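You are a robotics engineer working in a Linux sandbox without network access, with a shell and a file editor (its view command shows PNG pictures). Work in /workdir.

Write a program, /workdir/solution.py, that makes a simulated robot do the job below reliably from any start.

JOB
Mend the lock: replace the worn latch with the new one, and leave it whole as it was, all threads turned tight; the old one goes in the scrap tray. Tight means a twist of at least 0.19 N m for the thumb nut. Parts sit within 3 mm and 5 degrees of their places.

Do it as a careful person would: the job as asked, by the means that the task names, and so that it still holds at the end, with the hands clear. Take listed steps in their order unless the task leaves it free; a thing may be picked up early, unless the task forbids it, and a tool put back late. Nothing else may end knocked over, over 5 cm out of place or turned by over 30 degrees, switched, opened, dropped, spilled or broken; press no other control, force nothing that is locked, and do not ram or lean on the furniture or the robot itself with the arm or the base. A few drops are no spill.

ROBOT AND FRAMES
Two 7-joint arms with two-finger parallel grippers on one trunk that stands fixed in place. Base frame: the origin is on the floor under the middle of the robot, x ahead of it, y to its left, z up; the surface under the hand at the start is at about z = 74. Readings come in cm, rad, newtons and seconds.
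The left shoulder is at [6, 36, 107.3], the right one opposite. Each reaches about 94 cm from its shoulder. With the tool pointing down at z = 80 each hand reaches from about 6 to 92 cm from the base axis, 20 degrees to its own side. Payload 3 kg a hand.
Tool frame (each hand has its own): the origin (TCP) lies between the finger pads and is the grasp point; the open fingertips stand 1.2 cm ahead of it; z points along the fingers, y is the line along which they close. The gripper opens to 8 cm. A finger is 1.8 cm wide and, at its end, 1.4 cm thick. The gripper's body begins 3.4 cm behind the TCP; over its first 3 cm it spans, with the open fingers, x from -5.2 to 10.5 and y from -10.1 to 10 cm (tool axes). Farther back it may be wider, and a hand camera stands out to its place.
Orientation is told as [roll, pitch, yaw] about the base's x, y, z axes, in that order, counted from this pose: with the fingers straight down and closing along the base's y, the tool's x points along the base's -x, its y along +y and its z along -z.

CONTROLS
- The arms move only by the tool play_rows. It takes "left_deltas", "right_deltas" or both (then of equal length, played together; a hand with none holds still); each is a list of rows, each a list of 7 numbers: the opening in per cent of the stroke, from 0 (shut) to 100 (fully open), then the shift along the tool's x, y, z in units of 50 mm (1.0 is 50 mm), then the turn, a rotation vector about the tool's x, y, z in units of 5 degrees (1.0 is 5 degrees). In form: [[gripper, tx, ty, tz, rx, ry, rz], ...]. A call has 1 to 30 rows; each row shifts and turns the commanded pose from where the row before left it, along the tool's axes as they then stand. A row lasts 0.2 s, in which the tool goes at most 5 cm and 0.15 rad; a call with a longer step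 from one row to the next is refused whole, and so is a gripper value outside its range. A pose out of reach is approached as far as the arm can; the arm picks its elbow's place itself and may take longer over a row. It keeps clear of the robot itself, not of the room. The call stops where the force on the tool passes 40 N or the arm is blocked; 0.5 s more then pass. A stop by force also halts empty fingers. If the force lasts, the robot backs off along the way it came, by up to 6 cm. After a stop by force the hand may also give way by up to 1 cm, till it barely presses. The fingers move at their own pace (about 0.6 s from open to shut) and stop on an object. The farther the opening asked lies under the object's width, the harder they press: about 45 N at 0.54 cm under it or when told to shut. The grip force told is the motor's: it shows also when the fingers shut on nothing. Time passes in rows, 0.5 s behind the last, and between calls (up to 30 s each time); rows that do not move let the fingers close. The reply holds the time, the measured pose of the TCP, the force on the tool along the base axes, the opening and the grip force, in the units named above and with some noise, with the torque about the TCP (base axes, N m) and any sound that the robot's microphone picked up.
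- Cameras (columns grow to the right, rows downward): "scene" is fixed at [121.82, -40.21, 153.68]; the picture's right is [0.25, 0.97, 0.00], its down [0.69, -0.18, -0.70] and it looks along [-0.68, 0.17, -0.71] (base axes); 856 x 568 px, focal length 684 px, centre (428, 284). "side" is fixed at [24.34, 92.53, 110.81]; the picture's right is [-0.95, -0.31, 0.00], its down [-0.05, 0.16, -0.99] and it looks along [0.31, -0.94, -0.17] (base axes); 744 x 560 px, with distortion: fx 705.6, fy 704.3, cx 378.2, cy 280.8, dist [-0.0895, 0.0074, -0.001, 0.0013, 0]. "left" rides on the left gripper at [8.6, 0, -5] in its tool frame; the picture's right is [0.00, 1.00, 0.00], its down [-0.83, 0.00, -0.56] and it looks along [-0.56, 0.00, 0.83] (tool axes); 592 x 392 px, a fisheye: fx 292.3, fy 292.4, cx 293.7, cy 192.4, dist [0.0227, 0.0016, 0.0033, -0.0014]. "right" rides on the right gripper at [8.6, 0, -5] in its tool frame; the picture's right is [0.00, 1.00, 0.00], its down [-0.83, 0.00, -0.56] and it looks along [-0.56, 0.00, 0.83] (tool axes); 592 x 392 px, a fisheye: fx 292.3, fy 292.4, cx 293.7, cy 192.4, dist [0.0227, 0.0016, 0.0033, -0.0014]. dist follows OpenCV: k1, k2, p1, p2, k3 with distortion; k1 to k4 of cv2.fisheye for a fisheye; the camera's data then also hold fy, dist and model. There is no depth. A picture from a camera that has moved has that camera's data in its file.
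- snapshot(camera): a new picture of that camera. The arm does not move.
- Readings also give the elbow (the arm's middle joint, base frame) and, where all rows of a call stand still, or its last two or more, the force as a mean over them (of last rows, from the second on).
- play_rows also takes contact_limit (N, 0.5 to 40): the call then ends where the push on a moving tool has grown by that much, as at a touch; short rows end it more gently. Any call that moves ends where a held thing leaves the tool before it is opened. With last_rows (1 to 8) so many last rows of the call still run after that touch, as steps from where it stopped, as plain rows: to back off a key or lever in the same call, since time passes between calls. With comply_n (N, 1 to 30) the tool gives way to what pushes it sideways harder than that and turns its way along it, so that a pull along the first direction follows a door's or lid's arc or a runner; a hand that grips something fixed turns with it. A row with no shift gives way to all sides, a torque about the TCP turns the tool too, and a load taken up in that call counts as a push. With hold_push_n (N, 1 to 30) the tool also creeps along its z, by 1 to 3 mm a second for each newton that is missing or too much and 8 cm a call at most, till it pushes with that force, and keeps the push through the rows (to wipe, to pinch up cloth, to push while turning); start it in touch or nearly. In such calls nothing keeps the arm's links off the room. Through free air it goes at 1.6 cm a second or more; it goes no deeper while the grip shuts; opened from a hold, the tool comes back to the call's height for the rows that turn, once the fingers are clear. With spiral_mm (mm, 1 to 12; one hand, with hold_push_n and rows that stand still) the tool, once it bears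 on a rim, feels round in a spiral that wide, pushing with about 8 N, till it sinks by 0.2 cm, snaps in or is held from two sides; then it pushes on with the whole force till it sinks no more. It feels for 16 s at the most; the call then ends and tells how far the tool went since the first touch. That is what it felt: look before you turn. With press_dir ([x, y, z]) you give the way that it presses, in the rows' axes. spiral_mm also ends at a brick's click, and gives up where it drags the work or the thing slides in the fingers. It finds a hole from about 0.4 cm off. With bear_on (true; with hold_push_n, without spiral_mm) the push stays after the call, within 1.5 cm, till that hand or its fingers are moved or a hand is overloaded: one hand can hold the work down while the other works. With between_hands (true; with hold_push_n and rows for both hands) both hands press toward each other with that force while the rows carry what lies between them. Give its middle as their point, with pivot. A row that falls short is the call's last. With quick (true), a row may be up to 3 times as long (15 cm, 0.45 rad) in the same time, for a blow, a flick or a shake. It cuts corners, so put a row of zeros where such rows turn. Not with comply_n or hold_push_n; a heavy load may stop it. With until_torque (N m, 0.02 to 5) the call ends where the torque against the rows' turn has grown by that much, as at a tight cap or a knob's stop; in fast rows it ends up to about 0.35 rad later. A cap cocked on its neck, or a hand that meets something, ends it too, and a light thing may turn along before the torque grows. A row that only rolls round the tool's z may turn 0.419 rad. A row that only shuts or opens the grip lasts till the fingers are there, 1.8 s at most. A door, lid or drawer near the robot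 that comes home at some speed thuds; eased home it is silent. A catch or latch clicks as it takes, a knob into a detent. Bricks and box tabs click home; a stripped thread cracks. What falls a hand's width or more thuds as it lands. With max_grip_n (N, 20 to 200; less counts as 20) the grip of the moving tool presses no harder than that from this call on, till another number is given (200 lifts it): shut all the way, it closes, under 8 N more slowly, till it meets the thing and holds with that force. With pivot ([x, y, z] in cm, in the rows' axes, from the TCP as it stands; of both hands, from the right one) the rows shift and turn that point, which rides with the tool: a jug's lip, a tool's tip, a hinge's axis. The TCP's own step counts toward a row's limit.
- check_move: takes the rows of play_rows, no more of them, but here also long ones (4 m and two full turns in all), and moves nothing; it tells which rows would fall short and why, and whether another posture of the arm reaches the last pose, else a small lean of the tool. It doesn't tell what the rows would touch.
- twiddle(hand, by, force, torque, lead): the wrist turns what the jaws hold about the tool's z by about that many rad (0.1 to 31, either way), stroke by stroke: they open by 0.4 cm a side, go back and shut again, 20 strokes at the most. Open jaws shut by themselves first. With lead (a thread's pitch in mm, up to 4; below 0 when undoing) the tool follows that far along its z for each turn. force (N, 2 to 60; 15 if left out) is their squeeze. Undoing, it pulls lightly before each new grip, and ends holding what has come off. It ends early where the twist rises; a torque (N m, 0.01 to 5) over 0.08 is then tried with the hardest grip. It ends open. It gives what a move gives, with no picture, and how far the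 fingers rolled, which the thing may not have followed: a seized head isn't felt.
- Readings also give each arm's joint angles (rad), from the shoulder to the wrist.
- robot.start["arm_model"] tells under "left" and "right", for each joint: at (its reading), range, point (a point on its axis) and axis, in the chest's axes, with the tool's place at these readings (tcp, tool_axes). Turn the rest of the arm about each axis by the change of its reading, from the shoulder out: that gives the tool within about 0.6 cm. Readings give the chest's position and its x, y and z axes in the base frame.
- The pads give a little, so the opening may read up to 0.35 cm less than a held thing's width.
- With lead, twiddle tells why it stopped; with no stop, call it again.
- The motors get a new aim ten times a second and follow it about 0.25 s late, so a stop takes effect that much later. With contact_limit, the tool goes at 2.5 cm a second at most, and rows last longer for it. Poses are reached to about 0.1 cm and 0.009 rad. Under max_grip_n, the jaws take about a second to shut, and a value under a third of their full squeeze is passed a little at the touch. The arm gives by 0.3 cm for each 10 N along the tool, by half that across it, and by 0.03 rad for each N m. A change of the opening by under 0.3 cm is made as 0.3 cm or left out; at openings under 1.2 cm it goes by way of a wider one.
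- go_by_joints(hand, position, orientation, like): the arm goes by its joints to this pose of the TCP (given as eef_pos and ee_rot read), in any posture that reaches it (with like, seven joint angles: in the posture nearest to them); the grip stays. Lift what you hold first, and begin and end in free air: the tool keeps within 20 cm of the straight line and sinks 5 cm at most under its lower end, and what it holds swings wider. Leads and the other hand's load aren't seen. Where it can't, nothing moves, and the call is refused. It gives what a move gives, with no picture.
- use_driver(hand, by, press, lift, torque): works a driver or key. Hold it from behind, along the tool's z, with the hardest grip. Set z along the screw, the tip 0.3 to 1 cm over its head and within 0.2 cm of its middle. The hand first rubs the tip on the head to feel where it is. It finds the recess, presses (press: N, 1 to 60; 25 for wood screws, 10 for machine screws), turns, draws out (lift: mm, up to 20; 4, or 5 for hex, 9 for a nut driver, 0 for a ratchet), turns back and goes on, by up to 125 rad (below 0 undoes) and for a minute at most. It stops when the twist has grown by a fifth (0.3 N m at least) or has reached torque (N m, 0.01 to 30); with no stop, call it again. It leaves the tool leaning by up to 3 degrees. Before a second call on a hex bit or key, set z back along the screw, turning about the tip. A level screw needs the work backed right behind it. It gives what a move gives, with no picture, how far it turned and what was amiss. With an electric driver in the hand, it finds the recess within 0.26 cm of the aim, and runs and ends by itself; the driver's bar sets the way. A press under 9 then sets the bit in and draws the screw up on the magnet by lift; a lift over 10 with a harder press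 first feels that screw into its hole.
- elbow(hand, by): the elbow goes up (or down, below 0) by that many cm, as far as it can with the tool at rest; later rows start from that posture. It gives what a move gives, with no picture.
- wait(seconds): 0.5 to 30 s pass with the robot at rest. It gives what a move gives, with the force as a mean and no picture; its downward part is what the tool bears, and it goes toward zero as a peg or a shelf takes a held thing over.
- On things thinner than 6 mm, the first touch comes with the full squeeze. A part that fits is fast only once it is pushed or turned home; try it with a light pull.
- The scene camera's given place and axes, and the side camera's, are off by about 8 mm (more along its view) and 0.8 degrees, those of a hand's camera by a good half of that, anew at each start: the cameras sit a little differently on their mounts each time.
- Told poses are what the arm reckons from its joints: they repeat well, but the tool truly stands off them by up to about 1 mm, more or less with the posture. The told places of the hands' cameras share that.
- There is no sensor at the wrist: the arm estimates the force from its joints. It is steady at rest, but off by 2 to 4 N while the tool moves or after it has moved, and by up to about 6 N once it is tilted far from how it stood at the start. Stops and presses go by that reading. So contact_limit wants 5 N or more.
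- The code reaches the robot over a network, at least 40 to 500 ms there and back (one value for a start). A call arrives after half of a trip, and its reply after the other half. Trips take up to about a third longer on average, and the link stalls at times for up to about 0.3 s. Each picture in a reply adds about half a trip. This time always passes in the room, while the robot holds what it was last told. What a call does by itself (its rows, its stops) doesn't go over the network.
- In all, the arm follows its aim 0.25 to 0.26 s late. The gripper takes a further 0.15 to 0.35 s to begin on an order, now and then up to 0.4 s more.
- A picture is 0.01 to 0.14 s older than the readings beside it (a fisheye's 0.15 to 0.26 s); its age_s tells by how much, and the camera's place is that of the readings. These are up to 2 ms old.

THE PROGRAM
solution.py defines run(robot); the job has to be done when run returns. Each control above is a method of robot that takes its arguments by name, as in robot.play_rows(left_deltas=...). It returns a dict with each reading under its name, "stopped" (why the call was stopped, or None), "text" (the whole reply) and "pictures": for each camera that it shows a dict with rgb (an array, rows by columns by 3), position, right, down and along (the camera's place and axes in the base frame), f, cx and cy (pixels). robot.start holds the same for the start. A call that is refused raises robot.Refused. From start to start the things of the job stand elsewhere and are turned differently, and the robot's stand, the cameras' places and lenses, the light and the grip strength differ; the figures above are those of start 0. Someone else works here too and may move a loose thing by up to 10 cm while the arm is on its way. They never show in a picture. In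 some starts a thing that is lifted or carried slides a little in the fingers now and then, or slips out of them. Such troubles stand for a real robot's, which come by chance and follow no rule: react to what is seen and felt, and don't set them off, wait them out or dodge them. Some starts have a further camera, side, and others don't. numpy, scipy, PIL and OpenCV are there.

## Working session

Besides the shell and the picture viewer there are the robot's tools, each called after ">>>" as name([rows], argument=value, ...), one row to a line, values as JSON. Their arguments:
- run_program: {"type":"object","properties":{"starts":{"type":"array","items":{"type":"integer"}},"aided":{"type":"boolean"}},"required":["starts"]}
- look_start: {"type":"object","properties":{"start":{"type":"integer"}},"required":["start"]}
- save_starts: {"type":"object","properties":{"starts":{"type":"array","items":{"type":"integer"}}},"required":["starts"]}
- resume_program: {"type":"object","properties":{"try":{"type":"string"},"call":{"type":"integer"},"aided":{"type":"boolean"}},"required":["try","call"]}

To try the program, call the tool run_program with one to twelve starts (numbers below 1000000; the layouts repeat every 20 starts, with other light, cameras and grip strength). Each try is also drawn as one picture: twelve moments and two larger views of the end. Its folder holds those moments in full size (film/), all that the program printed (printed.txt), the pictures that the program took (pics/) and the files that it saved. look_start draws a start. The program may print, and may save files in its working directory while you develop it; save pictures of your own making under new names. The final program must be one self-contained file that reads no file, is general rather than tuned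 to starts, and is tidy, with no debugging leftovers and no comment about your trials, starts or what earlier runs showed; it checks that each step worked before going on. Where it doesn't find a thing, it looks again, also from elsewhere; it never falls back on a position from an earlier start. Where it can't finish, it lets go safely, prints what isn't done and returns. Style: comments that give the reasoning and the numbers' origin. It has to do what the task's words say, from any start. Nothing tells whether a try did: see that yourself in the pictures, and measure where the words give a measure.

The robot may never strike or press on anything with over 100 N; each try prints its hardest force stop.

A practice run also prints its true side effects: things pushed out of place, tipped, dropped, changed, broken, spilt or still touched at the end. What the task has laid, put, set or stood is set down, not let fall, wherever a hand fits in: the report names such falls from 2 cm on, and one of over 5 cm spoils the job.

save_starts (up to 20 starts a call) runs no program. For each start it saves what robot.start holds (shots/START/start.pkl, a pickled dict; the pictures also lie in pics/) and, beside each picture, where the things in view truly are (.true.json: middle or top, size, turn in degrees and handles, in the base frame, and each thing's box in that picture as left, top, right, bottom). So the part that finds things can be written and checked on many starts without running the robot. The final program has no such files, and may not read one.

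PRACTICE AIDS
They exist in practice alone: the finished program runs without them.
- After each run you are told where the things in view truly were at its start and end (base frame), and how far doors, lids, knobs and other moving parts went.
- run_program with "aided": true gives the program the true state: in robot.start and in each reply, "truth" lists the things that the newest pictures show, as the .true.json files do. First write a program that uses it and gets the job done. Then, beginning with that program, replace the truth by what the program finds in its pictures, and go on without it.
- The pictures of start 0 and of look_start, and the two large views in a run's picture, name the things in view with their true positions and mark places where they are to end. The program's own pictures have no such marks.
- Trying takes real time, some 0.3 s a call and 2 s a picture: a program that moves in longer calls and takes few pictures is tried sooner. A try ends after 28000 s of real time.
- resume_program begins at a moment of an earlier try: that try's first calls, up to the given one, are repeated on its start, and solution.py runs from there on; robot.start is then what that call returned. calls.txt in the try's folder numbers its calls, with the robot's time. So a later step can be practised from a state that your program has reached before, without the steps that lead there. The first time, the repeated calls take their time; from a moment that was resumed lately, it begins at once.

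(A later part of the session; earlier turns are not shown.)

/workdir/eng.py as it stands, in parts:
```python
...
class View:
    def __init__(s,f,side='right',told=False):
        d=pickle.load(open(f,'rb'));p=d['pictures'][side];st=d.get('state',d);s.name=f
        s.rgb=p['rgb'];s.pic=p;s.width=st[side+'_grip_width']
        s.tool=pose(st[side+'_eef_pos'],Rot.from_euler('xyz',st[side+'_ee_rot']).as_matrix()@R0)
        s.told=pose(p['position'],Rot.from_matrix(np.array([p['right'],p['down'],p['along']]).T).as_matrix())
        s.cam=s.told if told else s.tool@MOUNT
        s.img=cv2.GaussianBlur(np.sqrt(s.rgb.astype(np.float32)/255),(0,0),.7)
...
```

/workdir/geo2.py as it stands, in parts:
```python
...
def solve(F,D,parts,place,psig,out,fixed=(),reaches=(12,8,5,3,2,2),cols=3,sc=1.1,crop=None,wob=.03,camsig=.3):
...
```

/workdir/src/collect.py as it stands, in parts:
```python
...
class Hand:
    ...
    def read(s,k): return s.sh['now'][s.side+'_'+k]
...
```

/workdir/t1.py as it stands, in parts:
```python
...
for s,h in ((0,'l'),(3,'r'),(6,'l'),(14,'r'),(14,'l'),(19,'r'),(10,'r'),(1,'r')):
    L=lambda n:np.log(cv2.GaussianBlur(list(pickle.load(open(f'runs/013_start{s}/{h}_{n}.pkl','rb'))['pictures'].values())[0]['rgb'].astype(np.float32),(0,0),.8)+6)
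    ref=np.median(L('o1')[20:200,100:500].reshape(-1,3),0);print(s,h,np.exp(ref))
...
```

View /workdir/v/a.png

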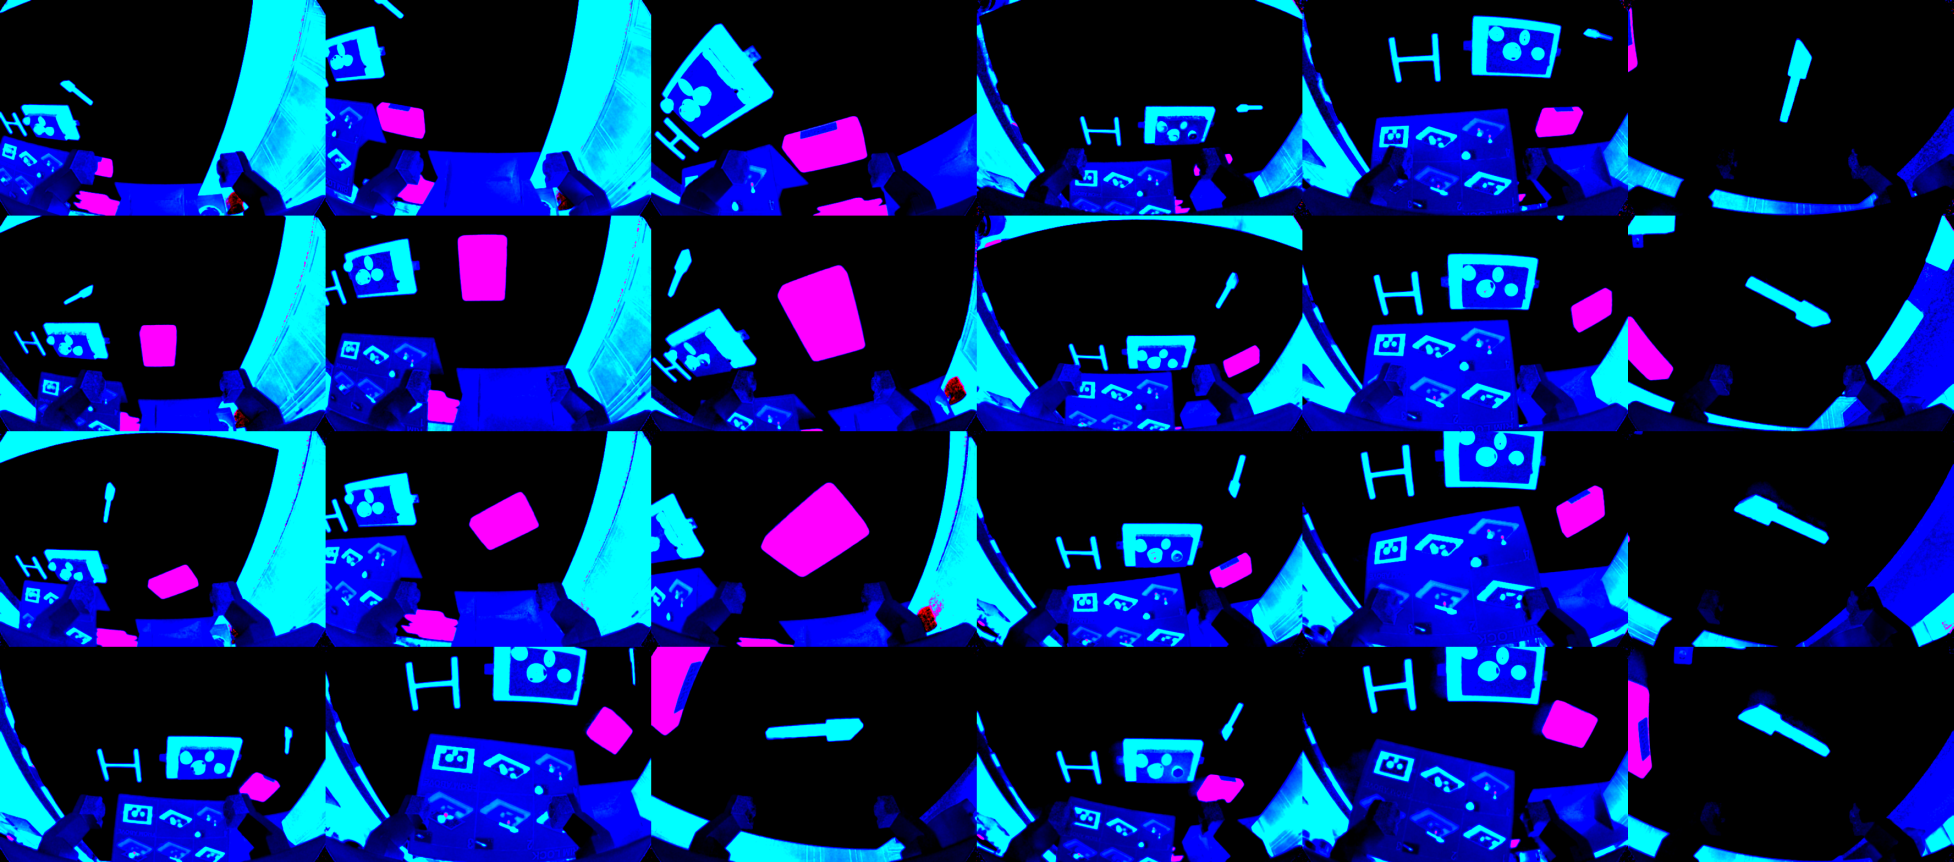

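```bash
cd /workdir && cat > src/p1_geometry.py <<'EOF'
import itertools

import cv2
import numpy as np
from numpy.linalg import inv, norm
from scipy.ndimage import gaussian_filter1d, map_coordinates
from scipy.spatial.transform import Rotation

# ---------------------------------------------------------------------------
# Poses: 4x4 matrices, in cm and rad
# ---------------------------------------------------------------------------

TABLE = 74.0                        # height of the table top, as told
DOWN = np.diag([-1.0, 1.0, -1.0])   # the tool's axes at roll = pitch = yaw = 0


def pose(position=(0, 0, 0), axes=np.eye(3)):
    T = np.eye(4)
    T[:3, :3], T[:3, 3] = axes, position
    return T


def screw(x=0, y=0, z=0, rx=0, ry=0, rz=0):
    """The pose made of a shift and a rotation vector."""
    return pose((x, y, z), Rotation.from_rotvec([rx, ry, rz]).as_matrix())


def put(T, points):
    return np.asarray(points, float) @ T[:3, :3].T + T[:3, 3]


def raised(T, height):
    return screw(z=height) @ T


def wrap(angle):
    return (angle + np.pi) % (2 * np.pi) - np.pi


def gap(A, B):
    """Distance and angle between two poses."""
    D = inv(A) @ B
    return norm(D[:3, 3]), Rotation.from_matrix(D[:3, :3]).magnitude()


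def tool_pose(position, yaw, lean=(0, 0)):
    """Fingers down, turned by yaw, then tipped by a level rotation vector."""
    turn = Rotation.from_rotvec([*lean, 0]) * Rotation.from_rotvec([0, 0, yaw])
    return pose(position, turn.as_matrix() @ DOWN)


def attitude(T):
    """Yaw and lean of a tool pose: the inverse of tool_pose."""
    turn = Rotation.from_matrix(T[:3, :3] @ DOWN)
    yaw = wrap(2 * np.arctan2(*turn.as_quat()[2:]))
    return yaw, (turn * Rotation.from_rotvec([0, 0, -yaw])).as_rotvec()[:2]


def ramp(x, zero, one):
    return np.clip((x - zero) / (one - zero), 0, 1)


# ---------------------------------------------------------------------------
# Shapes
# ---------------------------------------------------------------------------

def rect(x0, x1, y0, y1):
    return np.array([[x0, y0], [x1, y0], [x1, y1], [x0, y1]], float)


def box(half_x, half_y):
    return rect(-half_x, half_x, -half_y, half_y)


def oval(centre, a, b=None, corners=24):
    t = np.arange(corners) * 2 * np.pi / corners
    return np.c_[a * np.cos(t), (b or a) * np.sin(t)] + centre


def grid(xs, ys):
    return np.array(list(itertools.product(xs, ys)), float)


def along(outline, spacing):
    """Evenly spread points on a closed outline, and the side that each lies on."""
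    points, sides = [], []
    for i, (a, b) in enumerate(zip(outline, np.roll(outline, -1, 0))):
        count = max(1, int(norm(b - a) / spacing))
        points += [a + (b - a) * (k + 0.5) / count for k in range(count)]
        sides += [i] * count
    return np.array(points), np.array(sides)


class Prism:
    """A convex, counter-clockwise outline drawn up from z0 to z1.

    `edges` names those that show in pictures: t the top rim; T the top rim, B the
    bottom rim and V the uprights where they bound the silhouette. With z0 = z1 it
    is a mark on a surface and hides nothing.
    """

    def __init__(self, outline, z0, z1, edges="tBV"):
        self.outline, self.z0, self.z1 = np.asarray(outline, float), z0, z1
        a, up = self.outline, np.array([0.0, 0.0, 1.0])
        run = np.roll(a, -1, 0) - a
        run = np.c_[run / norm(run, axis=1)[:, None], np.zeros(len(a))]
        out = np.cross(run, up)
        self.normals = np.vstack([out, up, -up])
        self.offsets = np.r_[(out[:, :2] * a).sum(1), z1, -z0]
        # One row a sample: place, direction, the normals of the two faces that meet
        # there, and whether it counts only as silhouette.
        rows = []
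        for p, i in zip(*along(a, 0.3)):
            if "t" in edges.lower():
                rows.append([*p, z1, *run[i], *up, *(out[i] if z1 > z0 else up), "T" in edges])
            if "B" in edges:
                rows.append([*p, z0, *run[i], *-up, *out[i], True])
        if "V" in edges:
            for i, z in itertools.product(range(len(a)), np.arange(z0 + 0.15, z1 - 0.05, 0.3)):
                rows.append([*a[i], z, *up, *out[i], *out[i - 1], True])
        self.samples = np.array(rows, float).reshape(-1, 13)

    def hides(self, eye, points):
        """Which sight lines from the eye to the points pass through the body."""
        if self.z1 == self.z0:
            return np.zeros(len(points), bool)
        rays = points - eye
        slope = rays @ self.normals.T
        with np.errstate(divide="ignore", invalid="ignore"):
            cut = (self.offsets - self.normals @ eye) / slope
        enter = np.where(slope < 0, cut, 0).max(1)
        leave = np.where(slope > 0, cut, 1).min(1)
        return (leave - enter) * norm(rays, axis=1) > 0.03


class Shape:
    """A rigid thing: its prisms, and a pattern by which a picture is searched for it.

    The pattern lists (colour, height, points): places that should have that colour.
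    `stances` are the ways in which it can lie on a level surface.
    """

    def __init__(self, prisms, pattern=(), stances=(np.eye(4),)):
        self.prisms, self.pattern, self.stances = prisms, pattern, stances
        self.samples = np.vstack([p.samples for p in prisms])
        self.corners = np.array([[*xy, z] for p in prisms for xy in p.outline
                                 for z in (p.z0, p.z1)])

    def edges_seen_from(self, eye):
        S = self.samples
        first, second = (((eye - S[:, :3]) * S[:, k:k + 3]).sum(1) > 0 for k in (6, 9))
        S = S[np.where(S[:, 12] > 0, first != second, first | second)]
        for prism in self.prisms:
            S = S[~prism.hides(eye, S[:, :3])]
        return S[:, :3], S[:, 3:6]


# The sizes below are the parts' own, measured in close pictures. The lock's frame lies
# on the table under the middle of its case, with y toward the latch's head.
CASE = box(5.17, 7.47)
CASE_TOP, COVER_TOP = 4.0, 4.3
STUDS = ((-0.4, 3.37), (-3.8, -6.02))
STUD_TOP = 5.5
BOSS, KEYHOLE = (-0.09, -2.24), (-3.3, 0.37)
LATCH_SEAT = screw(2.2, 3.2, 2.2)
NUT_HEIGHT, PITCH = 1.8, 0.1


def cover_fittings(z):
    """The keyhole plate and the knob's boss on a cover whose top lies at z."""
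    return [Prism(oval(KEYHOLE, 1.52, 1.03), z, z, "t"),
            Prism(oval(BOSS, 1.81), z, z + 0.1, "t"),
            Prism(oval(BOSS, 1.3), z, z + 1.7, ""),
            Prism(oval(BOSS, 1.48), z + 1.35, z + 1.55, "T"),
            Prism(oval(BOSS, 0.86), z + 1.7, z + 1.7, "t")]


def nut_prisms(centre, z):
    """A thumb nut that stands at z: hub, knurled rim, top face and its hole."""
    top = z + NUT_HEIGHT
    return [Prism(oval(centre, 0.77), z, z + 0.68, "BV"),
            Prism(oval(centre, 1.26), z + 0.68, top - 0.05, "BV"),
            Prism(oval(centre, 1.22), top - 0.05, top, "t"),
            Prism(oval(centre, 0.31, corners=10), top, top, "t")]


BLOCK = Prism(box(7.0, 10.5), 0, 1.7, "TBV")
PLAIN_COVER = np.array([[3, -5], [3.5, 0], [3.5, 5], [1.5, -6], [0, 6.5], [-3.8, 5.5], [-3.8, -2.7]])
WHOLE_LOCK = Shape(
    [BLOCK, Prism(CASE, 1.7, COVER_TOP, "TBV"), *cover_fittings(COVER_TOP),
     *nut_prisms(STUDS[0], COVER_TOP), *nut_prisms(STUDS[1], COVER_TOP)],
    [("yellow", 1.7, along(box(6.3, 9.5), 4)[0]),
     ("pale", COVER_TOP, PLAIN_COVER),
     ("yellow", 5.0, np.array([*STUDS, BOSS, KEYHOLE])),
     ("table", 0, along(box(9.5, 14), 6)[0])])
OPEN_LOCK = Shape(
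    [BLOCK, Prism(CASE, 1.7, CASE_TOP, "TBV"),
     *(Prism(oval(stud, 0.3, corners=8), CASE_TOP, STUD_TOP, "") for stud in STUDS)])
COVER = Shape(
    [Prism(CASE, 0, 0.3, "TB"), *cover_fittings(0.3),
     *(Prism(oval(stud, 0.35, corners=10), 0.3, 0.3, "t") for stud in STUDS)],
    [("pale", 0.3, np.vstack([PLAIN_COVER, along(box(4.6, 6.9), 4)[0]])),
     ("yellow", 0.3, grid((-1, 0, 1), (-0.7, 0.7)) + KEYHOLE),
     ("yellow", 1.0, oval(BOSS, 1.25, corners=6))])
NUT = Shape(
    nut_prisms((0, 0), 0),
    [("yellow", 1.0, oval((0, 0), 0.8, corners=8)),
     ("not yellow", 1.0, oval((0, 0), 2.3, corners=12))])
# A latch lies along y with its bevelled head toward +y; head and stem share a flat underside.
LATCH = Shape(
    [Prism([[-1, 1.57], [1, 1.57], [1, 4.16], [-0.62, 5.53], [-1, 5.53]], 0, 1.6),
     Prism(rect(-0.5, 0.5, -5.5, 1.57), 0, 1.1)],
    [("yellow", 0.7, grid([0], np.arange(-5, 5))),
     ("yellow", 0.7, grid((-0.7, 0.7), (2, 3, 4))),
     ("not yellow", 0.7, np.vstack([grid((-1.6, 1.6), (-5, -3, -1)), grid((-2.4, 2.4), (2, 4))])),
     ("not yellow", 0.7, grid((-0.5, 0.5), (-6.7, 6.7)))])
REST_TOP = 1.15
REST = Shape(
    [Prism(rect(-5.95, 5.95, 4.8, 6), 0, REST_TOP), Prism(rect(-5.95, 5.95, -6, -4.8), 0, REST_TOP),
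     Prism(box(0.35, 4.8), 0, 0.7, "TB")],
    [("yellow", 0.7, grid((-5.3, -3, 0, 3, 5.3), (-5.4, 5.4))),
     ("yellow", 0.4, grid([0], (-3, 0, 3))),
     ("table", 0, np.vstack([grid((-4, 4), (-2.5, 0, 2.5, -8, 8)), grid((-7.5, 7.5), (-5.4, 5.4))]))])
TRAY_INSIDE, TRAY_FLOOR = (4.7, 7.2), 0.4
TRAY = Shape(
    [Prism(box(5, 7.5), 0, 3, "TB")],
    [("red", 2.5, np.vstack([along(box(4.2, 6.7), 2.5)[0], grid((-2, 2), (-3, 3))])),
     ("not red", 2.5, along(box(6.3, 8.8), 2.5)[0])])
EOF
cat > src/p2_vision.py <<'EOF'


# ---------------------------------------------------------------------------
# Seeing with the hand cameras
# ---------------------------------------------------------------------------

# A hand camera's nominal pose in its tool's frame, from the robot's description.
NOMINAL_MOUNT = pose((8.6, 0, -5), np.array([[0, -0.8266, -0.5628], [1, 0, 0], [0, -0.5628, 0.8266]]))


class Camera:
    """What is learnt about one hand's camera: its true mount and its colour of the table."""

    def __init__(self):
        self.mount = NOMINAL_MOUNT
        self.table_colour = None


class View:
    """One picture, with the tool's pose and the jaws' opening when it was taken."""

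    def __init__(self, camera, picture, tool, width):
        self.camera, self.picture, self.tool = camera, picture, tool
        rgb = np.asarray(picture["rgb"], np.float32)
        # The square root evens out the contrast of edges between dark and bright parts.
        self.image = cv2.GaussianBlur(np.sqrt(rgb / 255), (0, 0), 0.7)
        self.colours = self._classify(cv2.GaussianBlur(rgb, (0, 0), 0.8))
        # What the hand itself hides: pads, fingers and body, each a little too large.
        self.hand = [Prism(box(3.6, 10.5), -12, -3.2, "")]
        for side in (-1, 1):
            pad = sorted(side * (width / 2 + np.array([-0.15, 1.8])))
            finger = sorted(side * (width / 2 + np.array([0, 3.5])))
            self.hand += [Prism(rect(-1.2, 1.2, *pad), -1.1, 1.4, ""),
                          Prism(rect(-1.6, 1.6, *finger), -5, -0.6, "")]

    def _classify(self, rgb):
        """Soft colour classes. Log ratios to the table's colour cancel cast and shade."""
        logs = np.log(rgb + 6)
        if self.camera.table_colour is None:
            # A camera's first picture is an overview, whose upper half is mostly table.
            h, w = logs.shape[:2]
            self.camera.table_colour = np.median(logs[:h // 2, w // 6:-w // 6], (0, 1))
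        r, g, b = np.moveaxis(logs - self.camera.table_colour, 2, 0)
        warmth = r - b   # about 0.35 for paper and black lacquer, over 1 for wood and brass
        red = ramp(r + b - 2 * g, 0.25, 0.5) * ramp(warmth, 0.45, 0.8)
        glare = ramp(rgb[..., 1], 238, 250)   # brass that mirrors a lamp turns white
        yellow = np.maximum(ramp(warmth, 0.45, 0.8), glare) * (1 - red)
        table = ramp(warmth, 0.3, 0.1) * ramp(g, -1.1, -0.8) * (1 - glare)
        return {"table": table, "yellow": yellow, "red": red,
                "not yellow": 1 - yellow, "not red": 1 - red,
                "pale": np.clip(1 - table - yellow - red, 0, 1)}

    @property
    def eye(self):
        return self.tool @ self.camera.mount

    def project(self, points):
        """Pixels of points given in the camera's frame (OpenCV's fisheye model)."""
        p = self.picture
        radius = np.hypot(points[:, 0], points[:, 1]) + 1e-12
        angle = np.arctan2(radius, points[:, 2])
        scale = angle * np.polyval([*p["dist"][::-1], 1], angle ** 2) / radius
        return points[:, :2] * scale[:, None] * (p["f"], p["fy"]) + (p["cx"], p["cy"])

    def shows(self, points):
        """Which points of the camera's frame lie in the picture and clear of the hand."""
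        size = np.array(self.image.shape[1::-1])
        off = self.project(points) - size / 2
        # The lens's circle cuts off the picture's corners.
        seen = (abs(off) < size / 2 - 5).all(1) & (norm(off, axis=1) < 0.53 * size[0])
        mount = self.camera.mount
        for part in self.hand:
            seen[seen] = ~part.hides(mount[:3, 3], put(mount, points[seen]))
        return seen

    def plan(self, colour, xs, ys, z, unseen):
        """A colour class as a map from above, for things at the height z."""
        x, y = np.meshgrid(xs, ys, indexing="ij")
        points = put(inv(self.eye), np.c_[x.ravel(), y.ravel(), np.full(x.size, z)])
        values = map_coordinates(self.colours[colour], self.project(points).T[::-1], order=1)
        return np.where(self.shows(points), values, unseen).astype(np.float32).reshape(x.shape)

    def edge_offsets(self, pixels, normals, reach):
        """How far along each normal the likeliest edge lies, in pixels, and its strength."""
        steps = np.arange(-reach - 2, reach + 2.01, 0.5)
        line = pixels[:, None] + normals[:, None] * steps[:, None]
        aside = normals[:, None, ::-1] * (-1.5, 1.5)   # three parallel lines tame the grain
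        profile = sum(np.stack([map_coordinates(self.image[..., c], (q[..., 1], q[..., 0]),
                                                order=1, mode="nearest") for c in range(3)], -1)
                      for q in (line - aside, line, line + aside)) / 3
        slope = 2 * norm(gaussian_filter1d(profile, 1.2, axis=1, order=1), axis=2)
        mid, near = slope[:, 1:-1], steps[1:-1]
        peak = (mid >= slope[:, :-2]) & (mid > slope[:, 2:]) & (abs(near) <= reach)
        merit = np.sqrt(mid) * peak * np.exp(-0.5 * (near / (0.7 * reach)) ** 2)
        k = merit.argmax(1) + 1
        a, b, c = (slope[np.arange(len(k)), k + j] for j in (-1, 0, 1))
        offsets = steps[k] + 0.5 * np.clip(0.5 * (a - c) / (a - 2 * b + c - 1e-9), -1, 1)
        return offsets, b * peak.any(1)


def spot(view, shape, level, centre, radius, most=4):
    """Rough poses at which the shape's pattern fits on a level surface, the best first."""
    cell = max(0.25, radius / 130)
    n = int(radius / cell)
    rim = int(max(norm(p, axis=1).max() for _, _, p in shape.pattern) / cell) + 1
    ticks = cell * np.arange(-n - rim, n + rim + 1)
    # What is out of sight counts 0.6: a half hidden thing is still tried, a blank is not.
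    maps = [view.plan(colour, centre[0] + ticks, centre[1] + ticks, level + z, 0.6)
            for colour, z, _ in shape.pattern]
    best, best_yaw = np.zeros((2, 2 * n + 1, 2 * n + 1), np.float32)
    for yaw in np.radians(np.arange(0, 1 if shape is NUT else 360, 6)):
        turn = screw(rz=yaw)[:2, :2]
        score = 1
        for plan, (_, _, points) in zip(maps, shape.pattern):
            cells = np.rint(points @ turn.T / cell).astype(int) + rim
            score = score * sum(plan[i:i + 2 * n + 1, j:j + 2 * n + 1] for i, j in cells) / len(cells)
        best_yaw[score > best] = yaw
        best = np.maximum(best, score)
    found = []
    while len(found) < most and best.max() > 0.4:
        i, j = np.unravel_index(best.argmax(), best.shape)
        found.append((screw(centre[0] + ticks[i + rim], centre[1] + ticks[j + rim], level,
                            rz=best_yaw[i, j]), best[i, j]))
        cv2.circle(best, (int(j), int(i)), int(0.6 * rim), 0, -1)
    return found


# How far a guess may be off in x, y, z and about these axes, in the thing's own frame.
ON_A_LEVEL = (1, 1, 0.01, 0.002, 0.002, 0.2)
ANYHOW = (0.5, 0.5, 0.5, 0.1, 0.1, 0.1)


def fit(views, shape, guess, spread=ON_A_LEVEL, reaches=(12, 8, 5, 3, 2, 2), calibrate=False):
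    """The pose at which the shape's edges lie on those of the pictures, and its support:
    the share of the visible edge samples that have a clear edge within a pixel.

    With `calibrate` the camera's mount is solved for as well, and each view may be off
    by a fraction of a millimetre, as told poses are.
    """
    sigma = np.array(spread, float)
    if calibrate:
        sigma = np.r_[sigma, [0.6] * 3, [0.012] * 3, [0.03] * 3 * len(views)]
    x = np.zeros(len(sigma))

    def to_cameras(x):
        eyes = [view.eye for view in views]
        if calibrate:
            eyes = [pose(shift) @ eye @ screw(*x[6:12])
                    for eye, shift in zip(eyes, x[12:].reshape(-1, 3))]
        return [inv(eye) @ guess @ screw(*x[:6]) for eye in eyes]

    def residuals(x):
        return np.concatenate([((view.project(put(T, points)) - edge) * normals).sum(1)
                               for view, T, (points, edge, normals) in zip(views, to_cameras(x), matches)])

    for reach in reaches:
        matches, strengths = [], []
        for view, T in zip(views, to_cameras(x)):
            points, runs = shape.edges_seen_from(inv(T)[:3, 3])
            seen = view.shows(put(T, points))
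            points, runs = points[seen], runs[seen]
            pixels = view.project(put(T, points))
            run = view.project(put(T, points + 0.01 * runs)) - pixels
            normals = run[:, ::-1] * (1, -1) / (norm(run, axis=1)[:, None] + 1e-12)
            offsets, strength = view.edge_offsets(pixels, normals, reach)
            matches.append((points, pixels + normals * offsets[:, None], normals))
            strengths.append(strength)
        trust = ramp(np.concatenate(strengths), 0.008, 0.038)   # the grain alone gives 0.008
        if len(trust) < 12:
            return guess, 0.0
        r0 = residuals(x)
        J = np.stack([residuals(x + step) - r0 for step in 1e-4 * np.eye(len(x))], 1) / 1e-4
        dx = np.zeros(len(x))
        for round_ in range(8):   # reweighted least squares, ever harder on stray matches
            r = r0 + J @ dx
            w = trust / 4 / (1 + (r / max(0.5, reach / 4)) ** 2) ** (1 if round_ < 3 else 2)
            dx -= np.linalg.solve(J.T @ (J * w[:, None]) + np.diag(sigma ** -2),
                                  J.T @ (w * r) + (x + dx) / sigma ** 2)
        x = x + dx
    support = np.mean((abs(residuals(x)) < 1) & (trust > 0.2))
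    fit.last = (views, matches, to_cameras(x), (abs(residuals(x)) < 1) & (trust > 0.2), x)  #DBG
    if calibrate:
        views[0].camera.mount = views[0].camera.mount @ screw(*x[6:12])
    return guess @ screw(*x[:6]), support
EOF
cat > off.py <<'EOF'
import pickle,time,sys
exec(open('/workdir/src/p1_geometry.py').read()+open('/workdir/src/p2_vision.py').read())
np.set_printoptions(precision=3,suppress=True,linewidth=200)
def load(f,cam):
    d=pickle.load(open(f,'rb'));side=list(d['pictures'])[0];st=d['state']
    v=View(cam,d['pictures'][side],pose(st[side+'_eef_pos'],Rotation.from_euler('xyz',st[side+'_ee_rot']).as_matrix()@DOWN),st[side+'_grip_width']);v.truth=d.get('truth');return v
def xyy(T): return np.r_[T[:3,3],np.degrees(np.arctan2(T[1,0],T[0,0]))].round(2)
def drawn(sc=1.,crop=None):
    views,matches,Ts,ok,_=fit.last;k=0;out=[]
    for v,m,T in zip(views,matches,Ts):
        im=cv2.resize((np.sqrt(v.picture['rgb'][:,:,::-1]/255)*255).astype(np.uint8),None,fx=sc,fy=sc,interpolation=cv2.INTER_CUBIC)
        uv=v.project(put(T,m[0]))
        for q in uv:
            cv2.circle(im,tuple((((q+.5)*sc-.5)*16).astype(int).tolist()),14,(0,255,0) if ok[k] else (0,0,255),-1,cv2.LINE_AA,4);k+=1
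        if crop:im=cv2.getRectSubPix(im,crop,tuple((uv.mean(0)*sc).tolist()))
        out.append(im)
    return out
def sheet(ims,cols,out='v/a.png'):
    ims=list(ims)
    while len(ims)%cols:ims.append(ims[0]*0)
    cv2.imwrite(out,np.vstack([np.hstack(ims[i:i+cols]) for i in range(0,len(ims),cols)]))
EOF
cat > t2.py <<'EOF'
from off import *
ims=[]
for s in (0,1,3,4,6,7,10,11,13,14,18,19):
    D=f'runs/013_start{s}/';TR=pickle.load(open(D+'truth.pkl','rb'));c=np.array(TR['lock cover']['centre'][:2])
    for h in 'lr':
        cam=Camera();O=[load(D+f'{h}_o{i}.pkl',cam) for i in(1,2)];t=time.time()
        C=[(q,sc,v) for v in O for q,sc in spot(v,WHOLE_LOCK,TABLE,(60,0),45)]
        q,sc,v=max(C,key=lambda a:a[1]);t1=time.time()-t
        V=[load(D+f'{h}_c{i}.pkl',cam) for i in range(4)]
        T,g0=fit([v],WHOLE_LOCK,q,reaches=(8,5,3,2))
        T,g=fit([v]+V,WHOLE_LOCK,T,reaches=(30,20,12,8,5,3,2,2),calibrate=True)
        m=inv(NOMINAL_MOUNT)@cam.mount
        print(s,h,[round(float(a[1]),2) for a in C],(xyy(q)-[*c,74,0]).round(1),'%.2f'%g0,xyy(T)-[*c,74,0],'%.2f'%g,fit.last[4][6:12],abs(fit.last[4][12:]).max().round(2),'%.1f %.1f'%(t1,time.time()-t))
        pickle.dump(cam,open(D+h+'_cam.pk','wb'))
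        if s in(6,14) :ims+=drawn(.65)
sheet(ims,5)
EOF
python3 t2.py
```

```text
0 l [0.59, 0.74] [-0.9 -0.5  0.   0. ] 0.89 [0.06 0.11 0.   0.23] 0.92 [ 0.179  0.268  0.175 -0.002  0.01  -0.016] 0.02 0.7 1.4
0 r [0.77, 1.0] [-0.2  0.2  0.   0. ] 0.63 [ 0.03  0.04  0.   -0.15] 0.92 [ 0.371  0.32   1.108 -0.002 -0.002 -0.004] 0.01 0.8 1.5
1 l [0.64, 0.73] [-0.7 -0.4  0.   0. ] 0.94 [ 0.01  0.    0.   -0.06] 0.95 [-0.293  0.137  0.574 -0.005 -0.001  0.001] 0.02 0.7 1.3
1 r [0.61, 0.76] [-0.4 -0.8  0.   0. ] 0.80 [-0.02 -0.07  0.   -0.08] 0.91 [ 0.09   0.181  0.519 -0.001  0.006  0.   ] 0.02 0.7 1.3
3 l [0.68, 0.9] [ 0.2 -0.2  0.   0. ] 0.88 [-0.04  0.02  0.   -0.12] 0.93 [-0.325 -0.112  0.501 -0.     0.    -0.009] 0.01 0.7 1.3
3 r [0.55, 0.97] [0.2 0.1 0.  0. ] 0.47 [-0.05  0.03  0.    0.25] 0.93 [-0.271  0.228 -0.791 -0.007 -0.001 -0.008] 0.01 0.7 1.4
4 l [0.69, 0.81] [0.6 0.6 0.  0. ] 0.65 [ 0.05 -0.07  0.   -0.06] 0.94 [ 0.117 -0.285 -1.076 -0.005  0.005  0.002] 0.01 0.7 1.3
4 r [0.65, 0.78] [ 0.3 -0.8  0.   0. ] 0.62 [0.02 0.06 0.   0.06] 0.93 [ 0.266  0.146  0.764  0.009  0.009 -0.005] 0.01 0.7 1.3
6 l [0.63, 0.85] [ 0.2 -0.1  0.   0. ] 0.79 [-0.05 -0.02  0.   -0.01] 0.93 [-0.055 -0.109 -0.296 -0.006 -0.001  0.   ] 0.01 0.7 1.4
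6 r [0.5, 0.97] [ 0.8 -0.1  0.   0. ] 0.88 [-0.04  0.02  0.   -0.56] 0.90 [ 0.458 -0.269 -0.35   0.003  0.     0.002] 0.02 0.7 1.4
7 l [0.48, 0.86] [ 0.8 -0.3  0.   0. ] 0.72 [ 0.01 -0.01  0.   -0.05] 0.88 [-0.212 -0.031 -0.296  0.003 -0.002  0.005] 0.01 0.7 1.8
7 r [0.63, 1.0] [-0.5  0.4  0.   0. ] 0.74 [-0.06  0.03  0.   -0.08] 0.87 [-0.479  0.244  0.699 -0.007 -0.001  0.002] 0.01 0.8 1.5
10 l [0.77, 0.82] [-0.  -0.6  0.   0. ] 0.91 [-0.01 -0.03  0.   -0.08] 0.94 [ 0.054  0.305  0.125 -0.005  0.004 -0.002] 0.01 0.8 1.5
10 r [0.78, 0.76] [-0.7 -0.2  0.  -6. ] 0.60 [ 0.01 -0.02  0.    0.15] 0.89 [-0.243  0.316 -0.021 -0.011  0.007 -0.004] 0.01 0.7 1.4
11 l [0.72, 1.0] [-0.5  0.5  0.   0. ] 0.72 [-0.03 -0.05  0.   -0.05] 0.87 [-0.536  0.423  0.516 -0.001 -0.011 -0.005] 0.01 0.7 1.9
11 r [0.58, 0.97] [0.2 0.1 0.  0. ] 0.68 [-0.08  0.03  0.   -0.2 ] 0.92 [-0.228  0.127 -0.431 -0.003 -0.002  0.002] 0.02 0.7 1.6
13 l [0.61, 0.78] [ 0.6 -0.8  0.   0. ] 0.57 [ 0.01 -0.02  0.   -0.08] 0.93 [-0.129 -0.154  0.279  0.001  0.007  0.007] 0.02 1.1 2.4
13 r [0.66, 0.76] [ 0.3 -0.1  0.   0. ] 0.49 [-0.01 -0.02  0.   -0.32] 0.92 [ 0.26   0.27  -0.964 -0.008 -0.003 -0.002] 0.01 1.7 2.6
14 l [0.58, 0.74] [ 0.  -1.5  0.   0. ] 0.74 [ 0.02  0.01  0.   -0.07] 0.85 [ 0.591  0.085 -0.198 -0.009  0.015  0.002] 0.02 0.8 1.9
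14 r [0.73, 0.88] [ 0.  -0.1  0.   0. ] 0.51 [0.01 0.   0.   0.13] 0.88 [ 0.176  0.157 -0.811 -0.004 -0.003 -0.002] 0.02 0.8 1.9
18 l [0.6, 0.76] [-0.  -1.8  0.   0. ] 0.55 [-0.01 -0.02  0.   -0.11] 0.95 [0.32  0.032 0.653 0.005 0.006 0.01 ] 0.02 0.7 1.4
18 r [0.66, 0.76] [-0.  -0.1  0.   0. ] 0.97 [-0.01 -0.02  0.   -0.46] 0.92 [ 0.667  0.149  0.268 -0.001 -0.004  0.008] 0.01 0.7 1.3
19 l [0.66, 0.76] [-0.4  0.6  0.   0. ] 0.89 [-0.09 -0.05  0.   -0.1 ] 0.95 [-0.259  0.077  0.331  0.002 -0.007 -0.007] 0.02 0.8 1.5
19 r [0.69, 0.78] [ 0.3 -0.1  0.   0. ] 0.79 [-0.03  0.04  0.   -0.16] 0.94 [ 0.235 -0.053  0.583  0.     0.008  0.007] 0.02 0.7 1.9
```

```bash
cd /workdir && cat > t3.py <<'EOF'
from off import *
ims=[]
def err(T,t,sym=360):
    c=t.get('centre') or t['top'];e=xyy(T)-[c[0],c[1],74,t['yaw']+90];e[3]=(e[3]+sym/2)%sym-sym/2;return e[[0,1,3]].round(2).tolist()
for s in (0,1,3,4,6,7,10,11,13,14,18,19):
    D=f'runs/013_start{s}/';TR=pickle.load(open(D+'truth.pkl','rb'))
    cams={h:pickle.load(open(D+h+'_cam.pk','rb')) for h in 'lr'}
    for shape,key,names,sym in((LATCH,'new latch',('l_o1','r_o1','r_n0','r_n1'),360),(TRAY,'lock scrap',('l_o2','l_tray'),180),(REST,'cover rest',('r_o2','r_rest'),180)):
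      o=[]
      for n in names:
        v=load(D+n+'.pkl',cams[n[0]]);t={q['name']:q for q in v.truth}.get(key,TR[key]);far='_o' in n
        C=[]
        for q,sc in spot(v,shape,TABLE,(60,0) if far else (t.get('centre') or t['top']),45 if far else 14):
            for fl in ((0,np.pi) if shape is LATCH else (0,)):
                T,g=fit([v],shape,q@screw(rz=fl),reaches=(8,5,3,2,2) if far else (16,12,8,5,3,2,2));C.append((g*sc,g,sc,T,fit.last))
        C.sort(key=lambda a:-a[0])
        if not C:o.append(f'{n}: none');continue
        o.append(f"{n}: {err(C[0][3],t,sym)} {C[0][1]:.2f}*{C[0][2]:.2f}"+(f"|{C[1][1]:.2f}*{C[1][2]:.2f}" if len(C)>1 else ''))
        if s in(0,6,10) and not far:fit.last=C[0][4];ims+=drawn(.8)
      print(s,*o)
sheet(ims,4)
EOF
python3 t3.py
```

```text
0 l_o1: [0.03, 0.11, 0.58] 0.96*1.00|0.76*0.93 r_o1: [0.12, 0.03, -0.33] 0.97*1.00|0.50*1.00 r_n0: [0.0, 0.08, -0.05] 0.98*1.00|0.24*1.00 r_n1: [0.01, -0.04, -0.13] 0.84*1.00|0.25*1.00
0 l_o2: [-0.33, -0.05, 0.35] 0.48*0.96|0.72*0.51 l_tray: [0.2, -0.17, -0.22] 0.45*0.92|0.23*0.45
0 r_o2: [0.05, 0.0, -0.21] 0.89*0.95 r_rest: [0.11, 0.04, -0.2] 0.83*1.00|0.36*0.43
1 l_o1: [-0.01, -0.09, -0.14] 0.86*1.00|0.74*0.98 r_o1: [-0.03, 0.14, -0.64] 0.95*1.00|0.49*1.00 r_n0: [-0.03, -0.02, 0.2] 0.93*1.00|0.33*1.00 r_n1: [0.04, -0.14, 0.35] 0.83*1.00|0.28*1.00
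1 l_o2: [0.11, -0.34, -0.66] 0.46*1.00|0.19*0.46 l_tray: [0.25, -0.03, -0.26] 0.53*1.00|0.17*0.50
1 r_o2: [-0.05, -0.1, -0.08] 0.70*1.00|0.33*0.41 r_rest: [0.05, -0.05, -0.18] 0.66*1.00
3 l_o1: [0.09, 0.05, -0.42] 0.99*0.94|0.72*0.98 r_o1: [-0.02, 0.22, -0.31] 0.96*1.00|0.74*0.74 r_n0: [-0.05, 0.08, 0.48] 0.65*1.00|0.31*1.00 r_n1: [-0.05, 0.51, 0.35] 0.65*0.98|0.26*0.98
3 l_o2: [0.28, -0.25, -0.54] 0.46*0.98|0.19*0.46 l_tray: [0.28, -0.25, -0.27] 0.45*1.00|0.29*0.46
3 r_o2: [0.17, -0.01, -0.01] 0.82*1.00 r_rest: [0.03, 0.0, 0.16] 0.84*1.00|0.30*0.43
4 l_o1: [0.03, -0.16, -0.87] 0.85*1.00|0.71*0.97 r_o1: [-0.03, 0.1, -0.41] 0.98*1.00|0.67*0.88 r_n0: [-0.02, 0.1, -0.24] 0.93*1.00|0.27*1.00 r_n1: [0.0, 0.02, -0.17] 0.95*1.00|0.29*1.00
4 l_o2: [-0.08, -0.23, -0.21] 0.54*1.00|0.67*0.51 l_tray: [0.23, -0.03, -0.26] 0.52*1.00|0.20*0.50
4 r_o2: [0.09, 0.07, -0.02] 0.78*1.00|0.30*0.42 r_rest: [0.1, 0.02, -0.04] 0.82*1.00|0.21*0.42
6 l_o1: [-0.04, -0.14, -0.79] 0.84*0.96|0.73*0.79 r_o1: [0.02, -0.03, -0.8] 0.97*1.00|0.65*0.76 r_n0: [-0.05, 0.05, -0.8] 0.71*1.00|0.42*1.00 r_n1: [-0.05, 0.07, -0.93] 0.86*0.95|0.29*0.62
6 l_o2: [0.03, -0.28, 0.4] 0.48*1.00|0.33*0.51 l_tray: [0.13, -0.2, 0.32] 0.46*1.00|0.18*0.49
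6 r_o2: [-0.29, -0.01, -0.54] 0.94*1.00 r_rest: [-0.05, 0.01, -0.6] 0.90*0.99|0.16*0.42
7 l_o1: [-0.06, 0.06, -0.25] 0.83*1.00|0.60*0.89 r_o1: [-0.13, -0.04, -0.09] 0.93*1.00|0.70*0.75 r_n0: [-0.06, 0.07, -0.32] 0.91*1.00|0.38*1.00 r_n1: [-0.21, 0.04, -1.33] 0.55*1.00|0.22*1.00
7 l_o2: [-0.07, -0.29, -1.8] 0.45*1.00|0.47*0.51 l_tray: [0.19, -0.07, 0.43] 0.45*1.00|0.22*0.46
7 r_o2: [-0.13, 0.01, -0.15] 0.91*1.00 r_rest: [0.05, 0.06, -0.25] 0.82*0.99|0.33*0.42
10 l_o1: [0.15, -0.03, -0.25] 0.99*1.00|0.72*0.99 r_o1: [0.06, 0.19, 0.25] 0.97*1.00|0.53*1.00 r_n0: [-0.01, 0.12, 0.47] 1.00*1.00|0.30*1.00 r_n1: [-0.02, 0.0, 0.65] 0.84*1.00|0.32*1.00
10 l_o2: [0.01, -0.21, -2.63] 0.46*1.00|0.23*0.51 l_tray: [0.2, -0.05, -0.31] 0.46*1.00|0.16*0.50
10 r_o2: [0.01, -0.08, 0.05] 0.81*1.00|0.32*0.43 r_rest: [0.08, -0.04, 0.18] 0.82*1.00|0.23*0.42
11 l_o1: [0.11, -0.01, -0.02] 0.95*0.92|0.75*0.94 r_o1: [0.06, -0.04, -0.28] 0.96*0.94|0.64*0.94 r_n0: [-0.06, 0.06, 0.12] 0.96*1.00|0.32*1.00 r_n1: [-0.19, -0.07, 0.36] 0.77*1.00|0.24*1.00
11 l_o2: [0.18, -0.42, 0.03] 0.48*1.00|0.47*0.51 l_tray: [0.2, -0.09, 0.07] 0.46*1.00|0.18*0.49
11 r_o2: [-0.03, -0.01, -0.33] 0.76*1.00 r_rest: [-0.02, 0.06, -0.17] 0.75*1.00
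13 l_o1: [-0.11, 0.0, 0.73] 0.94*1.00|0.69*0.91 r_o1: [-0.07, 0.08, 0.41] 0.96*1.00|0.71*0.67 r_n0: [-0.07, 0.07, 0.11] 0.95*1.00|0.34*1.00 r_n1: [-0.03, 0.04, 0.18] 1.00*1.00|0.28*1.00
13 l_o2: [-0.15, -0.06, -0.12] 0.58*0.90|0.67*0.50 l_tray: [0.31, -0.12, -0.27] 0.45*1.00|0.18*0.47
13 r_o2: [-0.14, -0.04, -0.26] 0.80*1.00|0.32*0.42 r_rest: [0.04, 0.01, -0.28] 0.78*1.00|0.24*0.40
14 l_o1: [-0.15, 0.11, 0.02] 0.78*1.00|0.65*0.94 r_o1: [-0.05, 0.2, 0.26] 0.97*0.99|0.72*0.74 r_n0: [0.02, 0.04, 0.27] 0.96*1.00|0.40*1.00 r_n1: [0.12, 0.04, 0.45] 0.90*0.68|0.31*0.68
14 l_o2: [-0.07, -0.38, 0.38] 0.49*1.00|0.19*0.51 l_tray: [0.14, 0.08, 0.47] 0.54*1.00|0.19*0.46
14 r_o2: [0.02, 0.0, -0.01] 0.84*1.00 r_rest: [-0.02, 0.02, 0.14] 0.80*1.00|0.22*0.41
18 l_o1: [-0.03, 0.07, 0.0] 0.97*1.00|0.73*0.94 r_o1: [0.16, 0.18, -0.27] 0.97*1.00|0.76*0.83 r_n0: [-0.02, 0.04, -0.1] 0.95*1.00|0.32*1.00 r_n1: [0.01, 0.0, -0.15] 0.92*1.00|0.24*1.00
18 l_o2: [0.19, -0.37, 0.16] 0.45*0.95|0.58*0.50 l_tray: [0.14, -0.1, -0.01] 0.47*1.00|0.18*0.51
18 r_o2: [-0.08, 0.0, -0.18] 0.78*1.00|0.32*0.45 r_rest: [0.05, -0.03, -0.54] 0.84*1.00|0.19*0.42
19 l_o1: [-0.02, 0.01, -0.18] 0.97*1.00|0.76*0.96 r_o1: [0.05, 0.09, 0.03] 0.92*1.00|0.74*0.76 r_n0: [-0.05, 0.03, 0.01] 0.96*1.00|0.36*1.00 r_n1: [0.01, -0.01, -0.13] 0.92*1.00|0.26*1.00
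19 l_o2: [-0.22, -0.05, 2.13] 0.56*1.00|0.71*0.50 l_tray: [-0.05, -0.05, -0.55] 0.53*1.00|0.18*0.47
19 r_o2: [-0.06, 0.04, -0.18] 0.81*1.00|0.32*0.45 r_rest: [-0.01, 0.04, -0.16] 0.80*1.00|0.19*0.43
```

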